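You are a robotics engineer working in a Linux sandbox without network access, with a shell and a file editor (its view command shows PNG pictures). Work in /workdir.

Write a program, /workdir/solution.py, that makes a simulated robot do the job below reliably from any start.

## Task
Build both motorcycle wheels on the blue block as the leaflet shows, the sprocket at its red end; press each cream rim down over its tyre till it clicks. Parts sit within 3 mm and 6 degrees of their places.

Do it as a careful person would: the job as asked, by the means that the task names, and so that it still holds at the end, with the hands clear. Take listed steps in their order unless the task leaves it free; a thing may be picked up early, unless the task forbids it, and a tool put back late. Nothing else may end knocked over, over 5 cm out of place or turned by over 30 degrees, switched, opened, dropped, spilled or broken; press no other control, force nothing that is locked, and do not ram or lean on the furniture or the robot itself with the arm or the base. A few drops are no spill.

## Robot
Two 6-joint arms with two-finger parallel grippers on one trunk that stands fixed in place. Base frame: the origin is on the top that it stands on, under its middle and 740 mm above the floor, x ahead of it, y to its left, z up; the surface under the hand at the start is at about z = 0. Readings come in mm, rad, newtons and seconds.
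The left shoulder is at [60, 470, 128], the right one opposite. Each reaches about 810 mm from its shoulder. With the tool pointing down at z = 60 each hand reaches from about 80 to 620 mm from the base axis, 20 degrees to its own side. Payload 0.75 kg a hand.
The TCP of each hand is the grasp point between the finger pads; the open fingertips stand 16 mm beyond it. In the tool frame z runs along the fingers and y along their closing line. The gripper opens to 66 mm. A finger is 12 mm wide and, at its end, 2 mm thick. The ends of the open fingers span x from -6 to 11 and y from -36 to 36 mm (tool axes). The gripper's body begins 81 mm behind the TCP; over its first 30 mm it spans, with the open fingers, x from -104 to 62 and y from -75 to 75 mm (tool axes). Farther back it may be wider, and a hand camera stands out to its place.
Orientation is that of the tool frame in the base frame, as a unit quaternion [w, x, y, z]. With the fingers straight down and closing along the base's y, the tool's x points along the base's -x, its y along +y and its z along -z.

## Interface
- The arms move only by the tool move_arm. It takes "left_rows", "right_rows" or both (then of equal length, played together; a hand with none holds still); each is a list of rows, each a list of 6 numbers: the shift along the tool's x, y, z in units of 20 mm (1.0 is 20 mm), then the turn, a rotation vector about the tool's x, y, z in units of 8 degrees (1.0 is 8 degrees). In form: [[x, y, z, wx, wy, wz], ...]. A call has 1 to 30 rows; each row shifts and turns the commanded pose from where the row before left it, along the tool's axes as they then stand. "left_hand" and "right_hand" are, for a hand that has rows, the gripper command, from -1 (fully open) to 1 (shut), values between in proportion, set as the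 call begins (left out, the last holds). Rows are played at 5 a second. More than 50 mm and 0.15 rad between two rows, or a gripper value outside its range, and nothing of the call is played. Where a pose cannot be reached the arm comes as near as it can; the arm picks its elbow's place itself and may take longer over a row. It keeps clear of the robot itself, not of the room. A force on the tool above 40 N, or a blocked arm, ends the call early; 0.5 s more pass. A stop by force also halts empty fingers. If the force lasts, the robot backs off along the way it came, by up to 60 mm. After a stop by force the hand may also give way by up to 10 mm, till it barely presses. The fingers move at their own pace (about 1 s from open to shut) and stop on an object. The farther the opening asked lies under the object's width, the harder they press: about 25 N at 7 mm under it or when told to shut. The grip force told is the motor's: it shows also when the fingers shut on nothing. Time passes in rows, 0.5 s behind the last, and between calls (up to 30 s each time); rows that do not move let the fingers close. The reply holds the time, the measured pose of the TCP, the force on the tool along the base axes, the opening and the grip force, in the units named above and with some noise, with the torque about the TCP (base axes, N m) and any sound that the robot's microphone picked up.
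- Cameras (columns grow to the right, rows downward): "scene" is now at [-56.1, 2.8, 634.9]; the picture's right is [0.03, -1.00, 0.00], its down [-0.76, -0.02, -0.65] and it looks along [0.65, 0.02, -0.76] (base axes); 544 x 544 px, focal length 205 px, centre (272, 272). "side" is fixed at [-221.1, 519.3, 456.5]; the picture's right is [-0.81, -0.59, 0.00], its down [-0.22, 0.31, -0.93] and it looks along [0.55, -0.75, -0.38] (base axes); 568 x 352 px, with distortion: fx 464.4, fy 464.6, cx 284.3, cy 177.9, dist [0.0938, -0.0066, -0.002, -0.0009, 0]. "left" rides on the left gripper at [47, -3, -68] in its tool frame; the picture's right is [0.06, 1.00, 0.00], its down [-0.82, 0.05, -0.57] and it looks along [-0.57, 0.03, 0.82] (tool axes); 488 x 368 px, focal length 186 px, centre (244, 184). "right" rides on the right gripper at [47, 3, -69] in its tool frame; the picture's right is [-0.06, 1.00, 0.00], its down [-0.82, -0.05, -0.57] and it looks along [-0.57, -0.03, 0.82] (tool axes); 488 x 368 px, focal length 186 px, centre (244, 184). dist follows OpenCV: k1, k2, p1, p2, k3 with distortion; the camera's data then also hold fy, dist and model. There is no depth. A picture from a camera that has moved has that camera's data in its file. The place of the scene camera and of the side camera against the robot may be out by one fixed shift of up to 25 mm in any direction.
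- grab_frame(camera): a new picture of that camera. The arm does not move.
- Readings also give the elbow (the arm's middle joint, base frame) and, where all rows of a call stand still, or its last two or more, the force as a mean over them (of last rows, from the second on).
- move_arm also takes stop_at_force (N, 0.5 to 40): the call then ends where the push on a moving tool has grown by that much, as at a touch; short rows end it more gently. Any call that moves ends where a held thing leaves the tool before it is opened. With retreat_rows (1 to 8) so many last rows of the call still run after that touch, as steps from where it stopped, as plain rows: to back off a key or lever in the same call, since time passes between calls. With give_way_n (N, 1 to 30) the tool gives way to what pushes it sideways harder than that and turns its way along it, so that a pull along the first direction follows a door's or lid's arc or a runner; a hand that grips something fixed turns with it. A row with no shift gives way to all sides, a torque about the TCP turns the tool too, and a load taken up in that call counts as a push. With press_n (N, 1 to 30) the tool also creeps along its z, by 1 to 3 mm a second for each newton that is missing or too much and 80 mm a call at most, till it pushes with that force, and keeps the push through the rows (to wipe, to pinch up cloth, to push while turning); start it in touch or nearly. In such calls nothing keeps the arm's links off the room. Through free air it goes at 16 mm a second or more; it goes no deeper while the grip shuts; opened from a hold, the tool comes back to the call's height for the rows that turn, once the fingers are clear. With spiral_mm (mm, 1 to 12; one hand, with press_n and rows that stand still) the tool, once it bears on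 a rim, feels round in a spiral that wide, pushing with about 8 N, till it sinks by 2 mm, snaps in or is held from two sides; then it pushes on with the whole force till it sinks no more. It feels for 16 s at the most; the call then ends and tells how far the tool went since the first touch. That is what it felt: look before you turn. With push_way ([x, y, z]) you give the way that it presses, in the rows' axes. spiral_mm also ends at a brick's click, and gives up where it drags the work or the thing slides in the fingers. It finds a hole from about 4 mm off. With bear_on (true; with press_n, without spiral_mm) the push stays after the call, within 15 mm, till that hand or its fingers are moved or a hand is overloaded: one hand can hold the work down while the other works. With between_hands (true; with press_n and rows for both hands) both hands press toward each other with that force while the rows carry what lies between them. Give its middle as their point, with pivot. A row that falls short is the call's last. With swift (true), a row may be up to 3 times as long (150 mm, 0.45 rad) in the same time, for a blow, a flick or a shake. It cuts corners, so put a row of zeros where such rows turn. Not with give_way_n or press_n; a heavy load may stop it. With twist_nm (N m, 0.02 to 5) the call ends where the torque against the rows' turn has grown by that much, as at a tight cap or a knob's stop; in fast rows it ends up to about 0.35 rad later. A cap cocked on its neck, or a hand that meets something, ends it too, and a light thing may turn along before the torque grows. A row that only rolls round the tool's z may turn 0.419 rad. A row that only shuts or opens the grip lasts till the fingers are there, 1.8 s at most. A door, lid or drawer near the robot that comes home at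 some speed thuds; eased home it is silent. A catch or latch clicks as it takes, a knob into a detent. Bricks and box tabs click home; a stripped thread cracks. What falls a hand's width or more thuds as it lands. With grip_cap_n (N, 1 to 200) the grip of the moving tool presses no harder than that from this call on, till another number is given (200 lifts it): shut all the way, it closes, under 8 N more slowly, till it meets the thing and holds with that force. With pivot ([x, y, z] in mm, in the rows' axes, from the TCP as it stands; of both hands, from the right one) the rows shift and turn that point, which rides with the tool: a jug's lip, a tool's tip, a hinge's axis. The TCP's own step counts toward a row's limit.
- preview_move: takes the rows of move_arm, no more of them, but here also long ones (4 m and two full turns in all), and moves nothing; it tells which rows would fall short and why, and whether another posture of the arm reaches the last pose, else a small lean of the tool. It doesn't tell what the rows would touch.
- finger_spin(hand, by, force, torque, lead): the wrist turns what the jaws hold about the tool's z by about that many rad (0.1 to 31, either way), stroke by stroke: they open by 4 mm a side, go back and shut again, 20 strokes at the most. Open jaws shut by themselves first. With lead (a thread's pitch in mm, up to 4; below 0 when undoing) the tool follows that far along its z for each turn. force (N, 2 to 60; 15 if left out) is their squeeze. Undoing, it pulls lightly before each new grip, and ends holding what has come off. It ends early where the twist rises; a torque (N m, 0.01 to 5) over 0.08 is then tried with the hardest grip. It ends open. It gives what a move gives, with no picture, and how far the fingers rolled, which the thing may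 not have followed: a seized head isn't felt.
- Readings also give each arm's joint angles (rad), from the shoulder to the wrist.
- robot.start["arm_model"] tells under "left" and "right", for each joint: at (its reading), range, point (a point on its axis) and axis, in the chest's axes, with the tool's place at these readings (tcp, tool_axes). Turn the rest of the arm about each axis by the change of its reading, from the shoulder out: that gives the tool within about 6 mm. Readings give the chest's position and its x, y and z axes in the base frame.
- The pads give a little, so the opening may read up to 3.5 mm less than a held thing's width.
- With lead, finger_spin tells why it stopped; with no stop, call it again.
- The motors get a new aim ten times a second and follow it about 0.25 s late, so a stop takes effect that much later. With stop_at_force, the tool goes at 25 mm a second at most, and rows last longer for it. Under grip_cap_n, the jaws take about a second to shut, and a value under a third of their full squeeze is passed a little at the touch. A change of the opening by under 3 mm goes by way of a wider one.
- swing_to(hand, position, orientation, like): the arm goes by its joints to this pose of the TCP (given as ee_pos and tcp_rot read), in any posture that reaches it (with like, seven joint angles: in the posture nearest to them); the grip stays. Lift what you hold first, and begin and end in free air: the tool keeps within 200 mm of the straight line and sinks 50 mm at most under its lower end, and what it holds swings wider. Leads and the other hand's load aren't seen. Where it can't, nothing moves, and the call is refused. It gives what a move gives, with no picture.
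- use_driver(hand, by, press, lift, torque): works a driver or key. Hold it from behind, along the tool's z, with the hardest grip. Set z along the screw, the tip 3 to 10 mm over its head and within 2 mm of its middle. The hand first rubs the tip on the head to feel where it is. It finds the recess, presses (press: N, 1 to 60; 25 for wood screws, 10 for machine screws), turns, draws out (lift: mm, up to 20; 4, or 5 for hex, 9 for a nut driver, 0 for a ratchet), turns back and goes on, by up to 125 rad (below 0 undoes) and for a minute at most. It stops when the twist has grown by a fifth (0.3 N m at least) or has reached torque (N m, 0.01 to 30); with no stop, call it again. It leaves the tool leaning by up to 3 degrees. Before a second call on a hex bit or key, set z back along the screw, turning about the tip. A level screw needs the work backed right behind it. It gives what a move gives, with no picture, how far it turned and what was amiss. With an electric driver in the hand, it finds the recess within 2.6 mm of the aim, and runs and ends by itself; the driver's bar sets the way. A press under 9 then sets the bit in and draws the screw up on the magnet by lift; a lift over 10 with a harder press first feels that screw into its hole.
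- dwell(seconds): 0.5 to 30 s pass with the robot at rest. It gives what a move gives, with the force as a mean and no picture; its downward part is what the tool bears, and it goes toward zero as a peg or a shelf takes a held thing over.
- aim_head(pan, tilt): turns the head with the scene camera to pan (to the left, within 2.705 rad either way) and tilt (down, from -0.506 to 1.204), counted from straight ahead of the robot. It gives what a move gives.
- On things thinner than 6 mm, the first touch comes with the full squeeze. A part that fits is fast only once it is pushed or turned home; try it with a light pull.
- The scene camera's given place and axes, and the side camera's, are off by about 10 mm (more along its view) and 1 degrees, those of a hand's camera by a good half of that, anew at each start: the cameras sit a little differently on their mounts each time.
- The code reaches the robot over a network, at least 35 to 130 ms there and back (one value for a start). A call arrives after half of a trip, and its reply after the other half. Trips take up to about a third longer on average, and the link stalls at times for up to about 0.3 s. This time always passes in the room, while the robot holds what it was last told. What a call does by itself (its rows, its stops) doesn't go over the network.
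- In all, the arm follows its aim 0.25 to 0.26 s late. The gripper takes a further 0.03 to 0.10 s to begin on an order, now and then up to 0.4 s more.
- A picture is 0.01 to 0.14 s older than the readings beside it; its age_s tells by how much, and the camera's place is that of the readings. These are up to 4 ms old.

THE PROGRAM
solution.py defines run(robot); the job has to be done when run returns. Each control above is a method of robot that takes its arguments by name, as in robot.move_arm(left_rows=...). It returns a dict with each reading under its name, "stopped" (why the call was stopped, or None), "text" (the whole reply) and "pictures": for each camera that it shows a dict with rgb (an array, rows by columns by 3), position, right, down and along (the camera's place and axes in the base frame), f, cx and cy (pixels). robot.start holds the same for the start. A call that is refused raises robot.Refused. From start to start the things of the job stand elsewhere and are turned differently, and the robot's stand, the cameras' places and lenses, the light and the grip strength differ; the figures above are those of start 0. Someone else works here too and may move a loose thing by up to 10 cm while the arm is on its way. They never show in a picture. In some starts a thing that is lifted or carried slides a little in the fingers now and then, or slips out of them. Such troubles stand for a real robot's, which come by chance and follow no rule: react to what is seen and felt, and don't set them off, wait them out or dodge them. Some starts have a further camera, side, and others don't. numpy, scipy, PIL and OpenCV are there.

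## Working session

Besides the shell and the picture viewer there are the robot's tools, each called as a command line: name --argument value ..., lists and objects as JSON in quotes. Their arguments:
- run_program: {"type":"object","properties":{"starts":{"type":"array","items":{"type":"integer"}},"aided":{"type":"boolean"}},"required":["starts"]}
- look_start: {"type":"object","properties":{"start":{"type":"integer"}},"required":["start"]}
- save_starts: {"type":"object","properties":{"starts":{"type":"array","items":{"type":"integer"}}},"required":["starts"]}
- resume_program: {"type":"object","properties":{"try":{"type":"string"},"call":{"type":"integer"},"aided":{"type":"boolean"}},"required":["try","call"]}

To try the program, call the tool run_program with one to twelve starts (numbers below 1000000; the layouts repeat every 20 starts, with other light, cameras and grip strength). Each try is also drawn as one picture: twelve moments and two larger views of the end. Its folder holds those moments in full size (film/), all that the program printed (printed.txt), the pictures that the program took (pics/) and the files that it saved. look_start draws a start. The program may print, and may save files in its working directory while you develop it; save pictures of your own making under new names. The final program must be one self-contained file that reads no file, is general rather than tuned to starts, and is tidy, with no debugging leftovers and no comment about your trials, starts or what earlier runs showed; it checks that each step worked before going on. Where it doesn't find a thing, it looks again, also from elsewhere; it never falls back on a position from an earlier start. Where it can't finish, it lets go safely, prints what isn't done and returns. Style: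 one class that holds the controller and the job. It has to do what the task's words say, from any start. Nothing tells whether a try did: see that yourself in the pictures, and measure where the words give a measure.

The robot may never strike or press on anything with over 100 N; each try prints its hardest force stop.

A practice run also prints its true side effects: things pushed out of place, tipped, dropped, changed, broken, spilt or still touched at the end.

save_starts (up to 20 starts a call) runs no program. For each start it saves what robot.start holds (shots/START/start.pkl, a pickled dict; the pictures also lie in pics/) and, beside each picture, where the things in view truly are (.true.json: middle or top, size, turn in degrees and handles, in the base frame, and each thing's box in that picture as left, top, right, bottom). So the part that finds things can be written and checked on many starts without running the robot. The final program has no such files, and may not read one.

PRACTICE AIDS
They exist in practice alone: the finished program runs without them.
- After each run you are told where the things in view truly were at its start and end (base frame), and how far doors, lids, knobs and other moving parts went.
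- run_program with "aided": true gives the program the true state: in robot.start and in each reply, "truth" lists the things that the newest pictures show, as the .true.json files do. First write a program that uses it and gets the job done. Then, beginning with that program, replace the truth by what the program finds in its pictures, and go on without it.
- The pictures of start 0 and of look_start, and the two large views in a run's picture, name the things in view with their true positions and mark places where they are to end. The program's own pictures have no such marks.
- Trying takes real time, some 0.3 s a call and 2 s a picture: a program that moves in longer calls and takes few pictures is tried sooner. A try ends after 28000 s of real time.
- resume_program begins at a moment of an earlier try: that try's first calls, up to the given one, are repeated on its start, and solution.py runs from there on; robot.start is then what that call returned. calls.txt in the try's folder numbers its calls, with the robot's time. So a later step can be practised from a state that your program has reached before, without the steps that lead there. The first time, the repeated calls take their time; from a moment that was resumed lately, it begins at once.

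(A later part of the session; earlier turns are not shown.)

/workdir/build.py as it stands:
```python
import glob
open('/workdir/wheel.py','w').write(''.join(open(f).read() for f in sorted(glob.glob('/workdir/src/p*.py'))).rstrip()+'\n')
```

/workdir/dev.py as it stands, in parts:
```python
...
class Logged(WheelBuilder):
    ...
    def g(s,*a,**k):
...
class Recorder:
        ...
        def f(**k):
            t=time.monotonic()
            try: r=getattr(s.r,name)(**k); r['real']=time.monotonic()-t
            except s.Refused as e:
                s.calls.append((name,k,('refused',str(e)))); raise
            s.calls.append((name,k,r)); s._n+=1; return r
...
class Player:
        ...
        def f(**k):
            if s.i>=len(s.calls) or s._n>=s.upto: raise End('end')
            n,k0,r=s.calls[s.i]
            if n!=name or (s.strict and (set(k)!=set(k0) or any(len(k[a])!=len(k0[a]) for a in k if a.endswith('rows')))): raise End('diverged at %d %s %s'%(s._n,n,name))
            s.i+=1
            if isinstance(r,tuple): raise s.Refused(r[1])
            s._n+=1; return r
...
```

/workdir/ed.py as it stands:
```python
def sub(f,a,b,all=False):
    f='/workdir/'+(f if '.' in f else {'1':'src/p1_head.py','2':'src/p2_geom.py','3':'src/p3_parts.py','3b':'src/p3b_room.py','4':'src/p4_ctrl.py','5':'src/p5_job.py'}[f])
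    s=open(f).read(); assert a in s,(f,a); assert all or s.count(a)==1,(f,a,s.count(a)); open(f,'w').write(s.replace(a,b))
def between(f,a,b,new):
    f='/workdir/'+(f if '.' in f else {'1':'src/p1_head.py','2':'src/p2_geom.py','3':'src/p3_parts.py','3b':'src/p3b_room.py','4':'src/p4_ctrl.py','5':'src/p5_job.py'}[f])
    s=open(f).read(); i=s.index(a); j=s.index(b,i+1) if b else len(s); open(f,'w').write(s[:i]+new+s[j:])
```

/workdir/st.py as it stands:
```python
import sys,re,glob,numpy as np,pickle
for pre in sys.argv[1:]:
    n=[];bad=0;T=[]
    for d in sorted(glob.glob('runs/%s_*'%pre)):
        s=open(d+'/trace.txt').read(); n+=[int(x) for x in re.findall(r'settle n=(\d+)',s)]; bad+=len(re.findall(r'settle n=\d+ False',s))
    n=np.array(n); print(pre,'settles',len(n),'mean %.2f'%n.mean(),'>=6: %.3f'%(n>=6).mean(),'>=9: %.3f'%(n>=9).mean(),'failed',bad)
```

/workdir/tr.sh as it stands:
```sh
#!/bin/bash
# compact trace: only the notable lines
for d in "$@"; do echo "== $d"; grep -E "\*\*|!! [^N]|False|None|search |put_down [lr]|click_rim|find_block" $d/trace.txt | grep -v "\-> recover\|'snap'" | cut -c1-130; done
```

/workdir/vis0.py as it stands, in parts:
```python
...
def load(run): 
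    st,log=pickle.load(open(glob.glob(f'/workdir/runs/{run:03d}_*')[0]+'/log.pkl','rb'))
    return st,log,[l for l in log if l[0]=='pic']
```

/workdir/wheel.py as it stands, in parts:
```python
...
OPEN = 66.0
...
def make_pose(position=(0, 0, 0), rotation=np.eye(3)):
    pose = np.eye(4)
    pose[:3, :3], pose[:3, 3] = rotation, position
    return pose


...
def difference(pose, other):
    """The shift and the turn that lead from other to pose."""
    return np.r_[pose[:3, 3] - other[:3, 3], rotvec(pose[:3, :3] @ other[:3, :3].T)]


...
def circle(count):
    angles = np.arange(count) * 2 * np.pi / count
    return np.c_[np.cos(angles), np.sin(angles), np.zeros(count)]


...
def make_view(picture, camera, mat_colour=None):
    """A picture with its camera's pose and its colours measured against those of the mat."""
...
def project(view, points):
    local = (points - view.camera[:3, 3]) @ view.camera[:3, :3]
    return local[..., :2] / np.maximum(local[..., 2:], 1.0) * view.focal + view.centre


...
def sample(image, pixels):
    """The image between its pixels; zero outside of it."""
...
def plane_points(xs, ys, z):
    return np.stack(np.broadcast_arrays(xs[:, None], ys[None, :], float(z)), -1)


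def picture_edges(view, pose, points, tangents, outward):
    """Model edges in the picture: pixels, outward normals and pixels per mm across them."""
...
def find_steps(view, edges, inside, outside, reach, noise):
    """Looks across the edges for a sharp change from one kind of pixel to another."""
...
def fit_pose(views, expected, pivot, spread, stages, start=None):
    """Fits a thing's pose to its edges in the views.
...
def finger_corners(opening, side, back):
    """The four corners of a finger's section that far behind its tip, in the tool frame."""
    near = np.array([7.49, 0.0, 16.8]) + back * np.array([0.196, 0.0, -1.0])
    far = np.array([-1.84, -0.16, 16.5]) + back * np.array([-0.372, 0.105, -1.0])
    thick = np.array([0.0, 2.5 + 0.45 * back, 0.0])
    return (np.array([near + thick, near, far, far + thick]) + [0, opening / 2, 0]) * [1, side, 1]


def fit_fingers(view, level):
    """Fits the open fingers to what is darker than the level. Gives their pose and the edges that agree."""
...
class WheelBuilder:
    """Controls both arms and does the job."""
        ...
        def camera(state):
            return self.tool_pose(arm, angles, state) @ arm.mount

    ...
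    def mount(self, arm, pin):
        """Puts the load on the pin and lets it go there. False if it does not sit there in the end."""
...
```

run_program --starts '[30,31,32,33,34,35,36,37,38,39]'

```text
start 30: the program ran to its end; ended at 636 s after 479 calls; force stops 0; side effects: none; picture: runs/027_start30/film.png
truly, at the start (base frame, mm): brake drum middle [253.0, 88.0, 23.0], turned -90.0 degrees; chain sprocket middle [253.0, 20.0, 23.0], turned -90.0 degrees; grey wheel core middle [201.0, 139.0, 16.0], turned -77.0 degrees; treaded tyre middle [431.0, -148.0, 21.0], turned 76.0 degrees; grey wheel core middle [225.0, 241.0, 16.0], turned 7.0 degrees; treaded tyre middle [309.0, -196.0, 12.0], turned 166.0 degrees; cream wheel rim middle [376.0, 306.0, 6.0], turned 135.0 degrees; cream wheel rim middle [199.0, -115.0, 17.0], turned 57.0 degrees; red tape gun middle [369.0, -506.0, 29.0], turned 10.0 degrees; address label middle [360.0, -690.0, 75.0], turned -90.0 degrees; label feeder middle [386.0, -690.0, 38.0], turned -90.0 degrees; brown carton left top flap middle [215.0, -695.0, 9.0], turned to 0.0 degrees (shut 90.0, open 0.0); brown carton front top flap middle [219.0, -730.0, 2.0], turned to 0.0 degrees (shut 90.0, open 0.0); brown carton left wall middle [125.0, -695.0, 9.0], turned to 2.0 degrees (shut 90.0, open 0.0); brown carton middle [125.0, -730.0, 2.0], turned -90.0 degrees
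truly, at the end (base frame, mm): brake drum middle [355.0, 94.0, 34.0], turned -91.0 degrees; chain sprocket middle [355.0, 6.0, 34.0], turned -91.0 degrees; grey wheel core middle [355.0, 94.0, 43.0], turned -81.0 degrees; treaded tyre middle [355.0, 6.0, 46.0], turned 18.0 degrees; grey wheel core middle [355.0, 6.0, 43.0], turned 6.0 degrees; treaded tyre middle [355.0, 94.0, 46.0], turned 176.0 degrees; cream wheel rim middle [355.0, 94.0, 55.0], turned 135.0 degrees; cream wheel rim middle [355.0, 6.0, 55.0], turned -21.0 degrees; red tape gun middle [369.0, -506.0, 29.0], turned 10.0 degrees; address label middle [360.0, -690.0, 75.0], turned -90.0 degrees; brown carton left top flap middle [215.0, -695.0, 9.0], turned to 0.0 degrees (shut 90.0, open 0.0); label feeder middle [386.0, -690.0, 38.0], turned -90.0 degrees; brown carton left wall middle [125.0, -695.0, 9.0], turned to 2.0 degrees (shut 90.0, open 0.0); brown carton front top flap middle [219.0, -730.0, 2.0], turned to 0.0 degrees (shut 90.0, open 0.0); brown carton middle [125.0, -730.0, 2.0], turned -90.0 degrees; wheel block middle [355.0, 50.0, 34.0], turned -90.0 degrees
truly, parts that move: brown carton left top flap turns from 90 (shut) to 0 (open) degrees: 0 at the start, 0 to 0 on the way, 0 at the end; brown carton front top flap turns from 90 (shut) to 0 (open) degrees: 0 at the start, 0 to 0 on the way, 0 at the end; brown carton left wall turns from 90 (shut) to 0 (open) degrees: 2 at the start, 2 to 2 on the way, 2 at the end
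Both wheels are built and have clicked.

start 31: the program ran to its end; ended at 629 s after 501 calls; force stops 0; side effects: none; picture: runs/027_start31/film.png
truly, at the start (base frame, mm): brake drum middle [253.0, -12.0, 23.0], turned -90.0 degrees; chain sprocket middle [253.0, -80.0, 23.0], turned -90.0 degrees; grey wheel core middle [166.0, -154.0, 5.0], turned -123.0 degrees; treaded tyre middle [430.0, -197.0, 22.0], turned 14.0 degrees; grey wheel core middle [247.0, 193.0, 11.0], turned 35.0 degrees; treaded tyre middle [203.0, -254.0, 16.0], turned -111.0 degrees; cream wheel rim middle [323.0, 158.0, 17.0], turned -67.0 degrees; cream wheel rim middle [331.0, -299.0, 6.0], turned -45.0 degrees; wheel block middle [355.0, -50.0, 34.0], turned -90.0 degrees; wheel project board middle [325.0, -50.0, 12.0], turned -90.0 degrees; wheel leaflet middle [601.0, -33.0, 133.0], turned -88.0 degrees
truly, at the end (base frame, mm): brake drum middle [356.0, -5.0, 34.0], turned -100.0 degrees; chain sprocket middle [355.0, -93.0, 34.0], turned -90.0 degrees; grey wheel core middle [355.0, -94.0, 43.0], turned -122.0 degrees; treaded tyre middle [356.0, -5.0, 46.0], turned 13.0 degrees; grey wheel core middle [355.0, -6.0, 43.0], turned 57.0 degrees; treaded tyre middle [355.0, -94.0, 46.0], turned -109.0 degrees; cream wheel rim middle [355.0, -6.0, 55.0], turned -68.0 degrees; cream wheel rim middle [355.0, -94.0, 55.0], turned -45.0 degrees; red tape gun middle [369.0, -606.0, 29.0], turned 10.0 degrees; wheel block middle [355.0, -50.0, 34.0], turned -90.0 degrees; wheel project board middle [325.0, -50.0, 12.0], turned -90.0 degrees; address label middle [360.0, -790.0, 75.0], turned -90.0 degrees
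Both wheels are built and have clicked.

start 32: the program ran to its end; ended at 706 s after 507 calls; force stops 0; side effects: none; picture: runs/027_start32/film.png
truly, at the start (base frame, mm): brake drum middle [253.0, -12.0, 23.0], turned -90.0 degrees; chain sprocket middle [253.0, -80.0, 23.0], turned -90.0 degrees; grey wheel core middle [324.0, 194.0, 5.0], turned -34.0 degrees; treaded tyre middle [413.0, -225.0, 24.0], turned -36.0 degrees; grey wheel core middle [205.0, 144.0, 16.0], turned -102.0 degrees; treaded tyre middle [161.0, -159.0, 6.0], turned -145.0 degrees; cream wheel rim middle [267.0, 73.0, 17.0], turned -108.0 degrees; cream wheel rim middle [228.0, -276.0, 15.0], turned 63.0 degrees; wheel block middle [355.0, -50.0, 34.0], turned -90.0 degrees; wheel project board middle [325.0, -50.0, 12.0], turned -90.0 degrees; wheel leaflet middle [597.0, -78.0, 133.0], turned -95.0 degrees
truly, at the end (base frame, mm): brake drum middle [356.0, -5.0, 34.0], turned -90.0 degrees; chain sprocket middle [356.0, -94.0, 34.0], turned -89.0 degrees; grey wheel core middle [355.0, -94.0, 43.0], turned -34.0 degrees; treaded tyre middle [355.0, -6.0, 46.0], turned -96.0 degrees; grey wheel core middle [355.0, -6.0, 43.0], turned -101.0 degrees; treaded tyre middle [355.0, -94.0, 46.0], turned -145.0 degrees; cream wheel rim middle [355.0, -6.0, 55.0], turned 122.0 degrees; cream wheel rim middle [355.0, -94.0, 55.0], turned 62.0 degrees; red tape gun middle [369.0, -606.0, 29.0], turned 10.0 degrees; wheel project board middle [325.0, -50.0, 12.0], turned -90.0 degrees; wheel block middle [355.0, -50.0, 34.0], turned -90.0 degrees; address label middle [360.0, -790.0, 75.0], turned -90.0 degrees
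Both wheels are built and have clicked.

start 33: the program ran to its end; ended at 529 s after 401 calls; force stops 0; side effects: none; picture: runs/027_start33/film.png
truly, at the start (base frame, mm): brake drum middle [153.0, -12.0, 23.0], turned -90.0 degrees; chain sprocket middle [153.0, -80.0, 23.0], turned -90.0 degrees; grey wheel core middle [226.0, -192.0, 22.0], turned 173.0 degrees; treaded tyre middle [117.0, -251.0, 17.0], turned 113.0 degrees; grey wheel core middle [224.0, 212.0, 5.0], turned 65.0 degrees; treaded tyre middle [285.0, -317.0, 6.0], turned 15.0 degrees; cream wheel rim middle [189.0, 89.0, 17.0], turned 142.0 degrees; cream wheel rim middle [122.0, -152.0, 21.0], turned 4.0 degrees; wheel block middle [255.0, -50.0, 34.0], turned -90.0 degrees; wheel leaflet middle [506.0, 22.0, 133.0], turned -89.0 degrees; wheel project board middle [225.0, -50.0, 12.0], turned -90.0 degrees
truly, at the end (base frame, mm): brake drum middle [256.0, -6.0, 34.0], turned -90.0 degrees; chain sprocket middle [255.0, -93.0, 34.0], turned -94.0 degrees; grey wheel core middle [255.0, -94.0, 43.0], turned 178.0 degrees; treaded tyre middle [255.0, -5.0, 46.0], turned 110.0 degrees; grey wheel core middle [255.0, -5.0, 43.0], turned 87.0 degrees; treaded tyre middle [255.0, -94.0, 46.0], turned 16.0 degrees; cream wheel rim middle [255.0, -5.0, 55.0], turned 147.0 degrees; cream wheel rim middle [255.0, -94.0, 55.0], turned -7.0 degrees; red tape gun middle [269.0, -606.0, 29.0], turned 10.0 degrees; wheel block middle [255.0, -50.0, 34.0], turned -90.0 degrees; wheel project board middle [225.0, -50.0, 12.0], turned -90.0 degrees; address label middle [260.0, -790.0, 75.0], turned -90.0 degrees; label feeder middle [286.0, -790.0, 38.0], turned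 -90.0 degrees
Both wheels are built and have clicked.

start 34: the program ran to its end; ended at 556 s after 445 calls; force stops 0; side effects: none; picture: runs/027_start34/film.png
truly, at the start (base frame, mm): brake drum middle [153.0, -12.0, 23.0], turned -90.0 degrees; chain sprocket middle [153.0, -80.0, 23.0], turned -90.0 degrees; grey wheel core middle [176.0, 154.0, 16.0], turned -177.0 degrees; treaded tyre middle [283.0, -199.0, 21.0], turned 89.0 degrees; grey wheel core middle [285.0, 199.0, 5.0], turned -86.0 degrees; treaded tyre middle [87.0, -248.0, 15.0], turned -55.0 degrees; cream wheel rim middle [195.0, -195.0, 24.0], turned 46.0 degrees; cream wheel rim middle [268.0, -313.0, 6.0], turned 172.0 degrees; wheel leaflet middle [489.0, -105.0, 133.0], turned -84.0 degrees; wheel block middle [255.0, -50.0, 34.0], turned -90.0 degrees; wheel project board middle [225.0, -50.0, 12.0], turned -90.0 degrees
truly, at the end (base frame, mm): brake drum middle [255.0, -5.0, 34.0], turned -90.0 degrees; chain sprocket middle [255.0, -94.0, 34.0], turned -90.0 degrees; grey wheel core middle [255.0, -6.0, 43.0], turned -177.0 degrees; treaded tyre middle [255.0, -6.0, 46.0], turned 48.0 degrees; grey wheel core middle [255.0, -94.0, 43.0], turned -87.0 degrees; treaded tyre middle [255.0, -94.0, 46.0], turned -52.0 degrees; cream wheel rim middle [255.0, -94.0, 55.0], turned 46.0 degrees; cream wheel rim middle [255.0, -6.0, 55.0], turned 171.0 degrees; red tape gun middle [269.0, -606.0, 29.0], turned 10.0 degrees; wheel leaflet middle [489.0, -105.0, 133.0], turned -84.0 degrees; wheel block middle [255.0, -50.0, 34.0], turned -90.0 degrees; address label middle [260.0, -790.0, 75.0], turned -90.0 degrees; wheel project board middle [225.0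, -50.0, 12.0], turned -90.0 degrees; label feeder middle [286.0, -790.0, 38.0], turned -90.0 degrees
Both wheels are built and have clicked.

start 35: the program ran to its end; ended at 641 s after 467 calls; force stops 0; side effects: none; picture: runs/027_start35/film.png
truly, at the start (base frame, mm): brake drum middle [203.0, 88.0, 23.0], turned -90.0 degrees; chain sprocket middle [203.0, 20.0, 23.0], turned -90.0 degrees; grey wheel core middle [392.0, 174.0, 16.0], turned 175.0 degrees; treaded tyre middle [320.0, -219.0, 6.0], turned -9.0 degrees; grey wheel core middle [212.0, 231.0, 16.0], turned -35.0 degrees; treaded tyre middle [317.0, -110.0, 22.0], turned -133.0 degrees; cream wheel rim middle [122.0, -128.0, 10.0], turned 135.0 degrees; cream wheel rim middle [94.0, -46.0, 6.0], turned 91.0 degrees; wheel block middle [305.0, 50.0, 34.0], turned -90.0 degrees; wheel leaflet middle [545.0, 13.0, 133.0], turned -93.0 degrees; wheel project board middle [275.0, 50.0, 12.0], turned -90.0 degrees
truly, at the end (base frame, mm): brake drum middle [306.0, 93.0, 34.0], turned -90.0 degrees; chain sprocket middle [306.0, 5.0, 34.0], turned -91.0 degrees; grey wheel core middle [305.0, 5.0, 43.0], turned 176.0 degrees; treaded tyre middle [306.0, 94.0, 46.0], turned -29.0 degrees; grey wheel core middle [306.0, 93.0, 43.0], turned -36.0 degrees; treaded tyre middle [305.0, 5.0, 46.0], turned -102.0 degrees; cream wheel rim middle [305.0, 5.0, 55.0], turned 135.0 degrees; cream wheel rim middle [306.0, 93.0, 55.0], turned 91.0 degrees; red tape gun middle [319.0, -506.0, 29.0], turned 10.0 degrees; address label middle [310.0, -690.0, 75.0], turned -90.0 degrees; label feeder middle [336.0, -690.0, 38.0], turned -90.0 degrees; brown carton left top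 flap middle [165.0, -695.0, 9.0], turned to 0.0 degrees (shut 90.0, open 0.0); brown carton front top flap middle [169.0, -730.0, 2.0], turned to 0.0 degrees (shut 90.0, open 0.0); brown carton left wall middle [75.0, -695.0, 9.0], turned to 2.0 degrees (shut 90.0, open 0.0); wheel block middle [305.0, 49.0, 34.0], turned -90.0 degrees; wheel project board middle [275.0, 49.0, 12.0], turned -90.0 degrees
truly, parts that move: brown carton left top flap turns from 90 (shut) to 0 (open) degrees: 0 at the start, 0 to 0 on the way, 0 at the end; brown carton left wall turns from 90 (shut) to 0 (open) degrees: 2 at the start, 2 to 2 on the way, 2 at the end; brown carton front top flap turns from 90 (shut) to 0 (open) degrees: 0 at the start, 0 to 0 on the way, 0 at the end
Both wheels are built and have clicked.

start 36: the program ran to its end; ended at 659 s after 497 calls; force stops 0; side effects: none; picture: runs/027_start36/film.png
truly, at the start (base frame, mm): brake drum middle [153.0, -12.0, 23.0], turned -90.0 degrees; chain sprocket middle [153.0, -80.0, 23.0], turned -90.0 degrees; grey wheel core middle [322.0, 159.0, 16.0], turned 49.0 degrees; treaded tyre middle [219.0, -199.0, 21.0], turned -151.0 degrees; grey wheel core middle [213.0, 116.0, 23.0], turned -90.0 degrees; treaded tyre middle [195.0, -298.0, 11.0], turned -71.0 degrees; cream wheel rim middle [222.0, 191.0, 10.0], turned 89.0 degrees; cream wheel rim middle [83.0, 135.0, 13.0], turned 113.0 degrees; red tape gun middle [269.0, -606.0, 29.0], turned 10.0 degrees; address label middle [260.0, -790.0, 75.0], turned -90.0 degrees; label feeder middle [286.0, -790.0, 38.0], turned -90.0 degrees; wheel leaflet middle [505.0, 4.0, 133.0], turned -89.0 degrees; wheel block middle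 [255.0, -50.0, 34.0], turned -90.0 degrees; wheel project board middle [225.0, -50.0, 12.0], turned -90.0 degrees
truly, at the end (base frame, mm): brake drum middle [255.0, -6.0, 34.0], turned -110.0 degrees; chain sprocket middle [255.0, -94.0, 34.0], turned -94.0 degrees; grey wheel core middle [255.0, -94.0, 43.0], turned 46.0 degrees; treaded tyre middle [255.0, -94.0, 46.0], turned -153.0 degrees; grey wheel core middle [255.0, -6.0, 43.0], turned -91.0 degrees; treaded tyre middle [256.0, -6.0, 46.0], turned -77.0 degrees; cream wheel rim middle [255.0, -6.0, 55.0], turned 90.0 degrees; cream wheel rim middle [255.0, -94.0, 55.0], turned 26.0 degrees; red tape gun middle [269.0, -606.0, 29.0], turned 10.0 degrees; wheel block middle [255.0, -50.0, 34.0], turned -90.0 degrees; wheel project board middle [225.0, -50.0, 12.0], turned -90.0 degrees; address label middle [260.0, -790.0, 75.0], turned -90.0 degrees; label feeder middle [286.0, -790.0, 38.0], turned -90.0 degrees
Both wheels are built and have clicked.

start 37: the program ran to its end; ended at 121 s after 57 calls; force stops 0; side effects: none; picture: runs/027_start37/film.png
truly, at the start (base frame, mm): brake drum middle [253.0, -12.0, 23.0], turned -90.0 degrees; chain sprocket middle [253.0, -80.0, 23.0], turned -90.0 degrees; grey wheel core middle [201.0, 141.0, 16.0], turned 76.0 degrees; treaded tyre middle [411.0, -311.0, 6.0], turned 178.0 degrees; grey wheel core middle [357.0, 149.0, 16.0], turned 177.0 degrees; treaded tyre middle [220.0, -283.0, 14.0], turned -14.0 degrees; cream wheel rim middle [439.0, 87.0, 17.0], turned -24.0 degrees; cream wheel rim middle [350.0, 81.0, 17.0], turned -109.0 degrees; wheel block middle [355.0, -50.0, 34.0], turned -90.0 degrees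; wheel project board middle [325.0, -50.0, 12.0], turned -90.0 degrees; wheel leaflet middle [597.0, -97.0, 133.0], turned -89.0 degrees
truly, at the end (base frame, mm): brake drum middle [253.0, -12.0, 23.0], turned -90.0 degrees; chain sprocket middle [253.0, -80.0, 23.0], turned -90.0 degrees; grey wheel core middle [201.0, 141.0, 16.0], turned 76.0 degrees; treaded tyre middle [411.0, -311.0, 6.0], turned 178.0 degrees; grey wheel core middle [357.0, 149.0, 16.0], turned 177.0 degrees; treaded tyre middle [220.0, -283.0, 14.0], turned -14.0 degrees; cream wheel rim middle [439.0, 87.0, 17.0], turned -24.0 degrees; cream wheel rim middle [350.0, 81.0, 17.0], turned -109.0 degrees; red tape gun middle [369.0, -606.0, 29.0], turned 10.0 degrees; wheel block middle [355.0, -50.0, 34.0], turned -90.0 degrees; wheel project board middle [325.0, -50.0, 12.0], turned -90.0 degrees; address label middle [360.0, -790.0, 75.0], turned -90.0 degrees
truly, parts that move: brown carton left top flap turns from 90 (shut) to 0 (open) degrees: 0 at the start, 0 to 0 on the way, 0 at the end
The board was not found.
Not done: the drum is not on the front pin; the sprocket is not on the rear pin; the core is not on the front pin; the core is not on the rear pin; the tyre is not on the front pin; the tyre is not on the rear pin; the rim is not on the front pin; the rim is not on the rear pin; the front rim has not clicked; the rear rim has not clicked.

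start 38: the program ran to its end; ended at 587 s after 430 calls; force stops 0; side effects: none; picture: runs/027_start38/film.png
truly, at the start (base frame, mm): brake drum middle [153.0, -12.0, 23.0], turned -90.0 degrees; chain sprocket middle [153.0, -80.0, 23.0], turned -90.0 degrees; grey wheel core middle [314.0, 157.0, 16.0], turned 69.0 degrees; treaded tyre middle [113.0, -209.0, 17.0], turned 129.0 degrees; grey wheel core middle [114.0, 130.0, 16.0], turned -105.0 degrees; treaded tyre middle [169.0, 48.0, 17.0], turned -88.0 degrees; cream wheel rim middle [212.0, 191.0, 10.0], turned -109.0 degrees; cream wheel rim middle [211.0, -318.0, 6.0], turned 177.0 degrees; red tape gun middle [269.0, -606.0, 29.0], turned 10.0 degrees; address label middle [260.0, -790.0, 75.0], turned -90.0 degrees; label feeder middle [286.0, -790.0, 38.0], turned -90.0 degrees; wheel leaflet middle [488.0, -115.0, 133.0], turned -86.0 degrees
truly, at the end (base frame, mm): brake drum middle [255.0, -6.0, 34.0], turned -90.0 degrees; chain sprocket middle [255.0, -94.0, 34.0], turned -90.0 degrees; grey wheel core middle [255.0, -94.0, 43.0], turned 157.0 degrees; treaded tyre middle [255.0, -94.0, 46.0], turned 158.0 degrees; grey wheel core middle [255.0, -6.0, 43.0], turned -105.0 degrees; treaded tyre middle [255.0, -6.0, 46.0], turned -88.0 degrees; cream wheel rim middle [255.0, -94.0, 55.0], turned -108.0 degrees; cream wheel rim middle [255.0, -6.0, 55.0], turned 177.0 degrees; red tape gun middle [269.0, -606.0, 29.0], turned 10.0 degrees; wheel leaflet middle [488.0, -115.0, 133.0], turned -86.0 degrees; wheel block middle [255.0, -50.0, 34.0], turned -90.0 degrees; address label middle [260.0, -790.0, 75.0], turned -90.0 degrees; wheel project board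 middle [225.0, -50.0, 12.0], turned -90.0 degrees; label feeder middle [286.0, -790.0, 38.0], turned -90.0 degrees
Both wheels are built and have clicked.

start 39: the program ran to its end; ended at 623 s after 478 calls; force stops 0; side effects: none; picture: runs/027_start39/film.png
truly, at the start (base frame, mm): brake drum middle [253.0, -12.0, 23.0], turned -90.0 degrees; chain sprocket middle [253.0, -80.0, 23.0], turned -90.0 degrees; grey wheel core middle [340.0, 124.0, 20.0], turned -178.0 degrees; treaded tyre middle [144.0, -136.0, 6.0], turned -2.0 degrees; grey wheel core middle [264.0, 184.0, 12.0], turned -46.0 degrees; treaded tyre middle [211.0, -243.0, 17.0], turned -126.0 degrees; cream wheel rim middle [201.0, 9.0, 17.0], turned 173.0 degrees; cream wheel rim middle [435.0, -135.0, 17.0], turned 115.0 degrees; wheel block middle [355.0, -50.0, 34.0], turned -90.0 degrees; wheel project board middle [325.0, -50.0, 12.0], turned -90.0 degrees; wheel leaflet middle [603.0, -48.0, 133.0], turned -89.0 degrees
truly, at the end (base frame, mm): brake drum middle [355.0, -6.0, 34.0], turned -91.0 degrees; chain sprocket middle [355.0, -94.0, 34.0], turned -92.0 degrees; grey wheel core middle [355.0, -94.0, 43.0], turned 136.0 degrees; treaded tyre middle [356.0, -6.0, 46.0], turned 1.0 degrees; grey wheel core middle [355.0, -6.0, 43.0], turned -51.0 degrees; treaded tyre middle [355.0, -94.0, 46.0], turned -106.0 degrees; cream wheel rim middle [355.0, -94.0, 55.0], turned 173.0 degrees; cream wheel rim middle [355.0, -6.0, 55.0], turned 114.0 degrees; red tape gun middle [369.0, -606.0, 29.0], turned 10.0 degrees; wheel block middle [355.0, -50.0, 34.0], turned -90.0 degrees; wheel project board middle [325.0, -50.0, 12.0], turned -90.0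 degrees; address label middle [360.0, -790.0, 75.0], turned -90.0 degrees; label feeder middle [386.0, -790.0, 38.0], turned -90.0 degrees; brown carton left top flap middle [215.0, -795.0, 9.0], turned to 0.0 degrees (shut 90.0, open 0.0)
truly, parts that move: brown carton left top flap turns from 90 (shut) to 0 (open) degrees: 0 at the start, 0 to 0 on the way, 0 at the end
Both wheels are built and have clicked.
```

```bash
cd /workdir; cat runs/027_start37/trace.txt | head -40; cat runs/027_start37/calls.txt | cut -c1-150 | head -70; ls runs/027_start37/pics | head -50; ./tr.sh runs/027*
```

```text
  28.8 c14   v1   view get_ready tracked True [-5.88  4.49  2.8 ]
  63.8 c31   v4   view get_ready tracked True [-11.18   0.81   0.09]
  98.2 c48   v7   view get_ready tracked True [-10.83   1.79   0.08]
1 2.8 s move_arm
2 4.0 s move_arm
3 7.8 s move_arm
4 12.1 s move_arm
5 13.2 s move_arm
6 17.1 s move_arm
7 17.1 s grab_frame
8 18.3 s move_arm
9 22.5 s move_arm
10 22.6 s grab_frame
11 25.1 s move_arm
12 25.2 s grab_frame
13 28.8 s move_arm
14 28.9 s grab_frame
15 38.0 s move_arm
16 39.0 s move_arm
17 42.4 s move_arm
18 42.4 s grab_frame
19 44.8 s move_arm
20 44.9 s grab_frame
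21 48.3 s move_arm
22 48.4 s grab_frame
23 52.0 s move_arm
24 52.1 s grab_frame
25 53.2 s move_arm
26 57.5 s move_arm
27 57.5 s grab_frame
28 60.1 s move_arm
29 60.2 s grab_frame
30 63.8 s move_arm
31 63.9 s grab_frame
32 72.6 s move_arm
33 73.5 s move_arm
34 77.0 s move_arm
35 77.0 s grab_frame
36 79.4 s move_arm
37 79.5 s grab_frame
38 82.9 s move_arm
39 83.0 s grab_frame
40 86.4 s move_arm
41 86.5 s grab_frame
42 87.6 s move_arm
43 91.8 s move_arm
44 91.9 s grab_frame
45 94.5 s move_arm
46 94.6 s grab_frame
47 98.2 s move_arm
48 98.3 s grab_frame
49 107.0 s move_arm
50 108.0 s move_arm
51 111.4 s move_arm
52 111.5 s grab_frame
53 113.9 s move_arm
54 114.0 s grab_frame
55 117.4 s move_arm
56 117.4 s grab_frame
57 120.9 s move_arm
000_left.json
000_left.png
000_right.json
000_right.png
000_scene.json
000_scene.png
000_side.json
000_side.png
009_scene.json
009_scene.png
013_left.json
013_left.png
015_left.json
015_left.png
018_left.json
018_left.png
023_right.json
023_right.png
026_right.json
026_right.png
028_right.json
028_right.png
031_scene.json
031_scene.png
035_left.json
035_left.png
037_left.json
037_left.png
040_left.json
040_left.png
045_right.json
045_right.png
048_right.json
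048_right.png
050_right.json
050_right.png
053_scene.json
053_scene.png
057_left.json
057_left.png
059_left.json
059_left.png
062_left.json
062_left.png
067_right.json
067_right.png
070_right.json
070_right.png
072_right.json
072_right.png
== runs/027_start30
 301.2 c230  v38  -> mount False
 301.2 c230  v38    put_down right
 411.3 c308  v52  -> mount False
 411.3 c308  v52    put_down right
 561.1 c422  v73    carry False [[-127, -165, 48]]
 561.1 c422  v73  -> mount False
== runs/027_start31
 248.1 c192  v31  -> mount False
 248.1 c192  v31    put_down left
 538.6 c430  v65  -> mount False
 538.6 c430  v65    put_down left
== runs/027_start32
 243.7 c182  v31  -> mount False
 243.7 c182  v31    put_down left
 377.2 c292  v46    push_home False
 476.4 c379  v56  search rim
 568.8 c406  v68  -> search True
 585.6 c416  v71    view sight_part tracked False [0. 0. 0.]
 588.7 c419  v72    view pick tracked False [ 0. -0.  0.]
== runs/027_start33
== runs/027_start34
 248.5 c193  v31  -> mount False
 248.5 c193  v31    put_down left
 511.6 c410  v65    view pick tracked False [-0.  0. -0.]
== runs/027_start35
 414.0 c305  v46  -> mount False
 414.0 c305  v46    put_down right
== runs/027_start36
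 243.6 c185  v31  -> mount False
 243.6 c185  v31    put_down left
 521.2 c402  v62  -> pick False
 523.3 c404  v63  -> pick False
 572.6 c432  v68  -> mount False
 572.6 c432  v68    put_down left
== runs/027_start37
== runs/027_start38
 238.3 c167  v31  -> mount False
 238.3 c167  v31    put_down left
 503.9 c370  v65  -> mount False
 503.9 c370  v65    put_down left
== runs/027_start39
 188.4 c130  v24  -> mount False
 188.4 c130  v24    put_down left
 234.3 c162  v29    view sight_part tracked False [0. 0. 0.]
 237.4 c165  v30    view pick tracked False [0. 0. 0.]
 296.3 c210  v37  -> mount False
 296.3 c210  v37    put_down left
 335.4 c233  v41    view sight_part tracked False [ 0. -0.  0.]
 339.7 c238  v42    view sight_part tracked False [0. 0. 0.]
 342.9 c241  v43    view pick tracked False [ 0. -0.  0.]
```

```bash
cd /workdir && cat > t33.py <<'E'
import sys,pickle; sys.path.insert(0,'/workdir')
from dev import *
start,calls=pickle.load(open('runs/027_start37/calls.pkl','rb'))
class R: pass
r=R(); r.start=start
b=WheelBuilder(r); arm=b.arms['right']
pics=[c[2]['pictures']['right'] for c in calls if c[0]=='grab_frame' and c[1]['camera']=='right']
print([c[2]['right_grip_width'] for c in calls if c[0]=='grab_frame' and c[1]['camera']=='right'])
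for k in range(3):
    pictures=pics[3*k:3*k+3]
    brightest = dict(pictures[0], rgb=np.max([picture["rgb"] for picture in pictures], axis=0))
    view = make_view(brightest, arm.mount, make_view(pictures[0], arm.mount).mat_colour)
    for level in (-0.5,-0.8,-0.2,0.1,-1.1):
        pose,m=fit_fingers(view,level); print(k,level,m,difference(pose,np.eye(4)))
    if k==0:
        im=brightest['rgb'].copy()
        for side in (1,-1):
            for back in (0,10,25):
                for p in project(view,finger_corners(OPEN,side,back)): cv2.circle(im,tuple(int(x) for x in p),1,(255,0,0),-1)
        dark=((view.light < -0.5) & ((view.light < -0.7) | (view.cyan < -0.4)))
        out=np.vstack([np.hstack([pictures[0]['rgb'],im]),np.hstack([pictures[1]['rgb'],np.dstack([dark*255]*3).astype(np.uint8)])])
        cv2.imwrite('v/a.png',cv2.resize(out[...,::-1],None,fx=1.5,fy=1.5))
        print(view.mat_colour)
E
python3 t33.py
```

```text
Traceback (most recent call last):
  File "/workdir/t33.py", line 8, in <module>
    print([c[2]['right_grip_width'] for c in calls if c[0]=='grab_frame' and c[1]['camera']=='right'])
           ~~~~^^^^^^^^^^^^^^^^^^^^
KeyError: 'right_grip_width'
```

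```bash
cd /workdir && sed -i "/right_grip_width/d" t33.py && python3 t33.py
```

```text
0 -0.5 25 [14.45  1.71 -0.13 -0.    0.    0.01]
0 -0.8 23 [14.    1.86  0.27 -0.    0.01  0.  ]
0 -0.2 19 [12.19  3.36  3.91  0.    0.   -0.  ]
0 0.1 11 [ 4.56  7.46 -0.89 -0.    0.   -0.  ]
0 -1.1 13 [ 4.56  7.47 -0.9  -0.    0.   -0.  ]
[ 0.39 -0.16  4.7 ]
1 -0.5 27 [15.45  0.43 -3.27 -0.    0.   -0.  ]
1 -0.8 29 [14.73  1.4  -0.93 -0.    0.01  0.01]
1 -0.2 19 [12.19  3.37  3.91  0.    0.   -0.  ]
1 0.1 13 [ 4.56  7.47 -0.93 -0.   -0.   -0.  ]
1 -1.1 11 [ 4.55  7.47 -0.91 -0.    0.   -0.  ]
2 -0.5 23 [13.51  2.27  1.24 -0.    0.    0.  ]
2 -0.8 23 [13.51  2.27  1.24 -0.    0.    0.  ]
2 -0.2 19 [12.21  3.36  3.92  0.    0.   -0.  ]
2 0.1 13 [ 4.55  7.46 -0.9  -0.    0.   -0.  ]
2 -1.1 14 [ 4.57  7.47 -0.88 -0.    0.   -0.  ]
```

View /workdir/v/a.png

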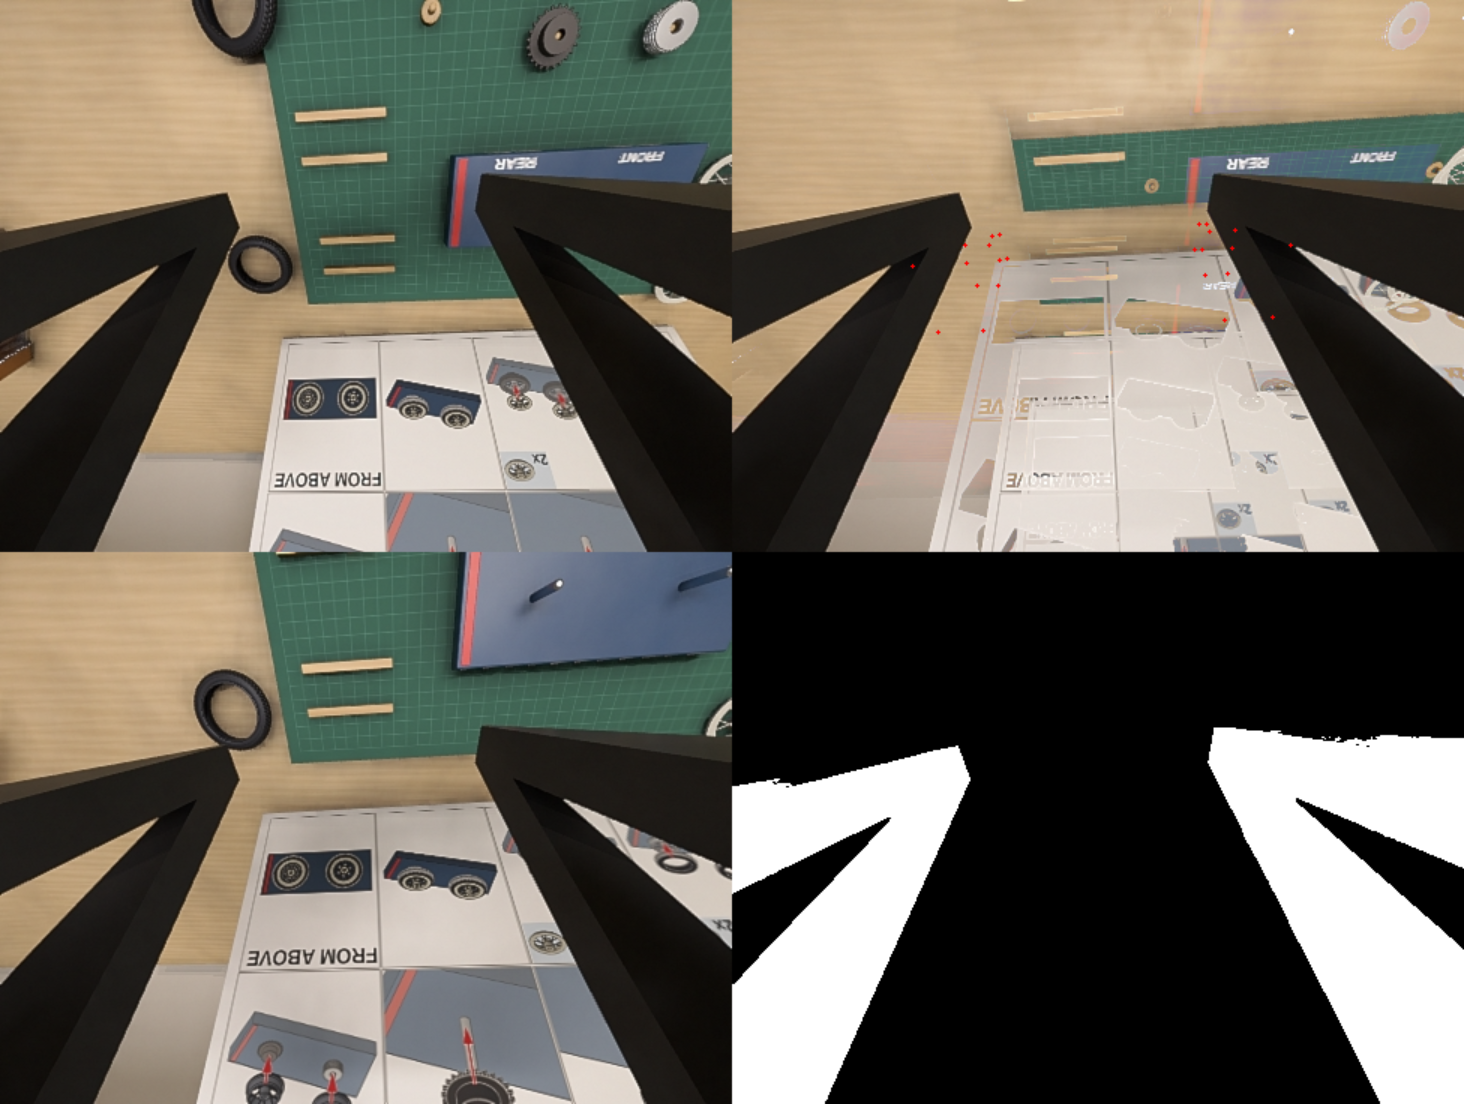

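```bash
cd /workdir && cat > t34.py <<'E'
import sys,pickle,glob; sys.path.insert(0,'/workdir')
from ed import *
between('2','def fit_fingers(view, level):','def mask_fingers','''def finger_edges():
    """Points, tangent and outward direction for the edges of the open fingers that their camera sees."""
    for side in (1, -1):
        tip, root = finger_corners(OPEN, side, 0), finger_corners(OPEN, side, 25)
        for start, end, outward, count in ((tip[0], root[0], [1, 0, 0], 14), (tip[1], tip[2], [0, -side, 0], 5),
                                           (tip[2], root[2], [-1, -side, 0], 14)):
            shares = np.linspace(0.2, 0.8 if count == 5 else 1, count)
            yield start + shares[:, None] * (end - start), end - start, np.array(outward)


def fit_fingers(view, level):
    """Fits the open fingers to what is darker than the level. Gives their pose and the edges that agree."""
    dark = ((view.light < level) & ((view.light < -0.7) | (view.cyan < -0.4))).astype(np.float32)

    def finder(view, pose, reach):
        return np.vstack([find_steps(view, picture_edges(view, pose, *edge), dark, 1 - dark, reach, max(0.5, reach / 4))
                          for edge in finger_edges()])

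    ticks, blurred = np.arange(-27, 28, 3.0), cv2.GaussianBlur(dark, (0, 0), 3)
    shifts = np.vstack([plane_points(ticks, ticks, z).reshape(-1, 3) for z in ticks])
    contrast = sum(sign * sample(blurred, project(view, shifts[:, None] + points - 2 * sign * outward)).sum(1)
                   for points, _, outward in finger_edges() for sign in (1, -1))
    fit = fit_pose([view], np.eye(4), view.camera[:3, 3], [5] * 3 + [0.006] * 3,
                   [(finder, reach) for reach in (12, 8, 5, 3, 2, 2)], make_pose(shifts[contrast.argmax()]))
    return fit.pose, (np.abs(fit.errors) < 0.7).sum()


''')
E
cat ed.py; python3 t34.py; python3 build.py; grep -n "def finger_edges" -A45 wheel.py | grep -n "def "; python3 t33.py; ls runs/*/calls.pkl | wc -l; du -sh runs shots; ls shots | wc -l
```

```text
def sub(f,a,b,all=False):
    f='/workdir/'+(f if '.' in f else {'1':'src/p1_head.py','2':'src/p2_geom.py','3':'src/p3_parts.py','3b':'src/p3b_room.py','4':'src/p4_ctrl.py','5':'src/p5_job.py'}[f])
    s=open(f).read(); assert a in s,(f,a); assert all or s.count(a)==1,(f,a,s.count(a)); open(f,'w').write(s.replace(a,b))
def between(f,a,b,new):
    f='/workdir/'+(f if '.' in f else {'1':'src/p1_head.py','2':'src/p2_geom.py','3':'src/p3_parts.py','3b':'src/p3b_room.py','4':'src/p4_ctrl.py','5':'src/p5_job.py'}[f])
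    s=open(f).read(); i=s.index(a); j=s.index(b,i+1) if b else len(s); open(f,'w').write(s[:i]+new+s[j:])
1:442:def finger_edges():
11:452-def fit_fingers(view, level):
15:456-    def finder(view, pose, reach):
28:469-def mask_fingers(view, tool, opening):
0 -0.5 36 [ 17.85  -2.43 -13.39   0.     0.    -0.01]
0 -0.8 36 [ 17.84  -2.46 -13.44   0.     0.01  -0.01]
0 -0.2 62 [ 18.55  -2.58 -10.87   0.     0.    -0.01]
0 0.1 61 [ 18.56  -2.55 -10.89   0.    -0.    -0.01]
0 -1.1 34 [ 17.75  -2.38 -13.89   0.     0.01  -0.01]
[ 0.39 -0.16  4.7 ]
1 -0.5 53 [ 18.48  -2.71 -11.12  -0.     0.    -0.01]
1 -0.8 36 [ 17.82  -2.45 -13.47  -0.     0.01  -0.01]
1 -0.2 62 [ 18.54  -2.57 -10.87   0.    -0.    -0.01]
1 0.1 61 [ 18.55  -2.55 -10.89   0.    -0.    -0.01]
1 -1.1 32 [ 17.75  -2.36 -13.87   0.     0.01  -0.01]
2 -0.5 37 [ 17.85  -2.45 -13.37  -0.     0.01  -0.01]
2 -0.8 37 [ 17.82  -2.44 -13.49  -0.     0.01  -0.01]
2 -0.2 62 [ 18.55  -2.57 -10.88   0.     0.    -0.01]
2 0.1 62 [ 18.56  -2.56 -10.89   0.     0.    -0.01]
2 -1.1 32 [ 17.76  -2.36 -13.86   0.     0.01  -0.  ]
18
2.1G	runs
216M	shots
60
```

```bash
cd /workdir && cat > t35.py <<'E'
import sys,pickle,glob,time; sys.path.insert(0,'/workdir')
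from dev import *
out=[]
for d in sorted(glob.glob('shots/*'),key=lambda d:int(d.split('/')[1])):
    if len(sys.argv)>1 and int(d.split('/')[1])<int(sys.argv[1]): continue
    start=pickle.load(open(d+'/start.pkl','rb'))
    class R: pass
    r=R(); r.start=start
    b=WheelBuilder(r)
    for h,arm in b.arms.items():
        pic=start['pictures'][h]
        view=make_view(pic,arm.mount,None)
        fits=[fit_fingers(view,l) for l in (-0.5,-0.8,-0.2)]
        pose,m=max(fits,key=lambda f:f[1])
        e=difference(pose@make_pose(arm.mount[:3,3]),make_pose(arm.mount[:3,3]))
        loc=np.r_[e[:3]@arm.mount[:3,:3],np.degrees(e[3:])]
        out.append((m,*loc))
        if m<58 or np.abs(loc[:3]).max()>14: print(d,h,[f[1] for f in fits],loc,start[h+'_grip_width'],pic['f'])
out=np.array(out); g=out[out[:,0]>=55]
print(len(out),len(g),g.mean(0),g.std(0),np.abs(g).max(0))
E
time python3 t35.py
```

```text
shots/16 left [np.int64(66), np.int64(66), np.int64(66)] [-0.32  2.74 15.35  0.01 -0.06  0.17] 65.7 185.9
shots/47 right [np.int64(63), np.int64(46), np.int64(60)] [  0.1   -2.25 -16.4   -0.03   0.04  -0.06] 65.9 185.9
shots/61 right [np.int64(57), np.int64(52), np.int64(54)] [ 2.07  1.03 -0.44 -0.07  0.11  0.12] 66.1 185.9
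shots/64 left [np.int64(66), np.int64(44), np.int64(66)] [  0.58  -0.33 -15.53   0.42   0.07  -0.26] 65.9 185.9
shots/65 left [np.int64(66), np.int64(53), np.int64(65)] [-0.6  -6.85 14.84 -0.29  0.31  0.78] 66.1 185.9
120 120 [64.78 -0.67 -0.09 -0.08  0.03 -0.02 -0.01] [1.83 3.34 3.82 6.21 0.22 0.18 0.33] [66.    8.7   9.57 16.4   0.6   0.46  0.87]
real	0m19.888s
user	0m19.898s
sys	0m0.116s
```

```bash
cd /workdir && python3 - <<'E'
from ed import *
sub('2','view.camera[:3, 3], [5] * 3 + [0.006] * 3,','view.camera[:3, 3], [7] * 3 + [0.006] * 3,')
E
python3 build.py; awk '$1>355 && $1<600' runs/027_start32/trace.txt | cut -c1-170; echo; awk '$1>500 && $1<545' runs/027_start36/trace.txt | cut -c1-170; echo; awk '$1>545 && $1<590' runs/027_start30/trace.txt | cut -c1-170; python3 st.py 027
```

```text
 355.6 c268  v44    carry True [[-165, -112, 44], [-49, -43, 43], [-48, -44, 69], [30, -43, 74]]
 355.6 c269  v45    check_load sc 0.96 blk 1 held [ 0.2  -0.02  2.58] [ 1.1  -1.44] w 60.2 block [0.59 0.26] 0.08
 359.8 c273  v45    settle n=3 True miss [-0.51  0.4  -0.43] z 51.73
 359.8 c274  v46    check_load sc 0.95 blk 1 held [ 0.21 -0.01  2.66] [ 1.17 -1.22] w 60.2 block [0.56 0.25] 0.07
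 362.7 c277  v46    settle n=3 True miss [-0.25 -0.07 -0.78] z 51.58
 367.6 c282  v46    lower n=5 0.25 miss [-0.59 -0.51 -0.25] z 45.05
 372.3 c287  v46    lower n=5 4.39 miss [-0.9  -1.07 -4.39] z 43.59
 377.2 c292  v46    lower n=5 3.71 miss [-0.81 -0.86 -3.71] z 42.91
 377.2 c292  v46    push_home False
 379.4 c294  v47    check_load sc 0.78 blk 1 held [ 1.19 -0.13  2.7 ] [-7.91 -0.18] w 60.2 block [0.48 0.2 ] 0.03
 388.1 c303  v47    settle n=9 True miss [-0.49 -0.34 -0.96] z 52.26
 388.1 c304  v48    check_load sc 0.82 blk 1 held [ 1.12 -0.1   2.74] [-7.98 -0.21] w 60.2 block [0.3  0.17] -0.04
 397.1 c313  v48    settle n=9 True miss [-0.15  0.17  0.26] z 50.54
 401.0 c317  v48    lower n=4 0.56 miss [-0.29  0.04 -0.56] z 45.36
 406.7 c323  v48    lower n=6 0.55 miss [ 0.05  0.06 -0.55] z 39.75
 406.7 c323  v48    push_home True
 406.7 c323  v48    thread True
 413.2 c328  v49    is_seated True [-0.3  -0.76 -0.06] 1.36 0.77
 413.2 c328  v49  -> mount True
 413.2 c328  v49  plan_job ('right', 'tyre', 'front', 1.8) ri(-58,123,17) ty(89,-175,23)
 413.2 c328  v49  pick right tyre[  88.87 -175.41   22.92] tilt 1
 424.2 c334  v51    sight_part True [  88.6  -175.09   17.73] tilt 0.73 5
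 427.5 c337  v51    settle n=2 True miss [ 0.13 -0.32 -0.11] z 35.24
 429.4 c340  v52    sight_part True [  88.64 -175.04   17.68] tilt 1.26 5
 434.4 c345  v52    settle n=5 True miss [-0.17 -0.39  0.43] z 20.05
 438.5 c348  v53  -> pick True
 438.5 c348  v53  mount right front
 450.8 c353  v53    carry True [[89, -176, 44], [-45, -131, 47], [-48, 42, 43], [-50, 45, 66], [30, 45, 77]]
 450.8 c354  v54    check_load sc 0.87 blk 1 held [-0.36 -0.28  2.79] [-1.22  1.4 ] w 60.0 block [0.44 0.39] 0.02
 459.1 c362  v54    settle n=7 True miss [ 0.05  0.44 -0.06] z 51.36
 459.1 c363  v55    check_load sc 0.76 blk 1 held [-0.36 -0.24  2.74] [-1.44  1.28] w 60.0 block [0.47 0.38] -0.01
 459.1 c363  v55    settle n=0 True miss [-0.11  0.31 -0.62] z 51.42
 465.9 c370  v55    lower n=7 -2.65 miss [0.24 0.32 2.65] z 42.15
 469.8 c374  v55    lower n=4 0.23 miss [ 0.07  0.08 -0.23] z 39.43
 469.8 c374  v55    push_home True
 469.8 c374  v55    thread True
 476.4 c379  v56    is_seated True [-0.26 -0.48  0.01] 1.93 0.81
 476.4 c379  v56  -> mount True
 476.4 c379  v56  search rim
 568.8 c406  v68    plan_job ('right', 'rim', 'rear', 0.0) ri(-58,123,17) ri(-98,-227,14)
 568.8 c406  v68  -> search True
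 568.8 c406  v68  pick right rim[ -97.6  -226.78   14.41] tilt 26
 581.4 c411  v70    sight_part True [ -97.47 -224.19    8.99] tilt 26.71 4
 583.7 c413  v70    settle n=1 True miss [0.44 0.43 0.57] z 24.86
 585.6 c416  v71    view sight_part tracked False [0. 0. 0.]
 585.6 c416  v71    sight_part True [ -97.69 -224.35    9.1 ] tilt 27.05 1
 586.8 c417  v71    settle n=1 True miss [0.48 0.39 0.24] z 17.59
 588.7 c419  v72    view pick tracked False [ 0. -0.  0.]
 590.8 c420  v72  -> pick True
 590.8 c420  v72  mount right rear

 521.2 c402  v62  -> pick False
 521.2 c402  v62  recover right
 523.3 c404  v63  -> recover False
 523.3 c404  v63  plan_job ('right', 'rim', 'rear', 12.1) ri(-142,186,13)
 523.3 c404  v63  pick right rim[-142.19  185.55   12.91] tilt 21
 523.3 c404  v63  -> pick False
 523.3 c404  v63  recover right
 523.3 c405  v64  -> recover False
 523.3 c405  v64  plan_job ('left', 'rim', 'rear', 13.7) ri(-142,186,13)
 523.3 c405  v64  pick left rim[-142.18  185.54   12.91] tilt 21

 547.7 c409  v71    settle n=2 True miss [ 0.32 -0.35  0.51] z 28.77
 549.7 c412  v72    sight_part True [-126.2  -165.2    11.06] tilt 0.29 5
 555.7 c418  v72    settle n=6 True miss [0.6  0.33 0.48] z 20.98
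 559.7 c421  v73  -> pick True
 559.7 c421  v73  mount left rear
 561.1 c422  v73    carry False [[-127, -165, 48]]
 561.1 c422  v73  -> mount False
 561.1 c422  v73  recover left
 567.6 c427  v74  -> recover False
 567.6 c427  v74  plan_job ('left', 'rim', 'rear', 8.6) ri(-139,-163,14)
 567.6 c427  v74  pick left rim[-139.24 -163.43   13.57] tilt 24
 579.9 c433  v76    sight_part True [-136.82 -163.43    8.01] tilt 23.78 3
 589.0 c442  v76    settle n=8 True miss [-0.66  0.04  0.5 ] z 24.35
027 settles 318 mean 3.06 >=6: 0.151 >=9: 0.050 failed 0
```

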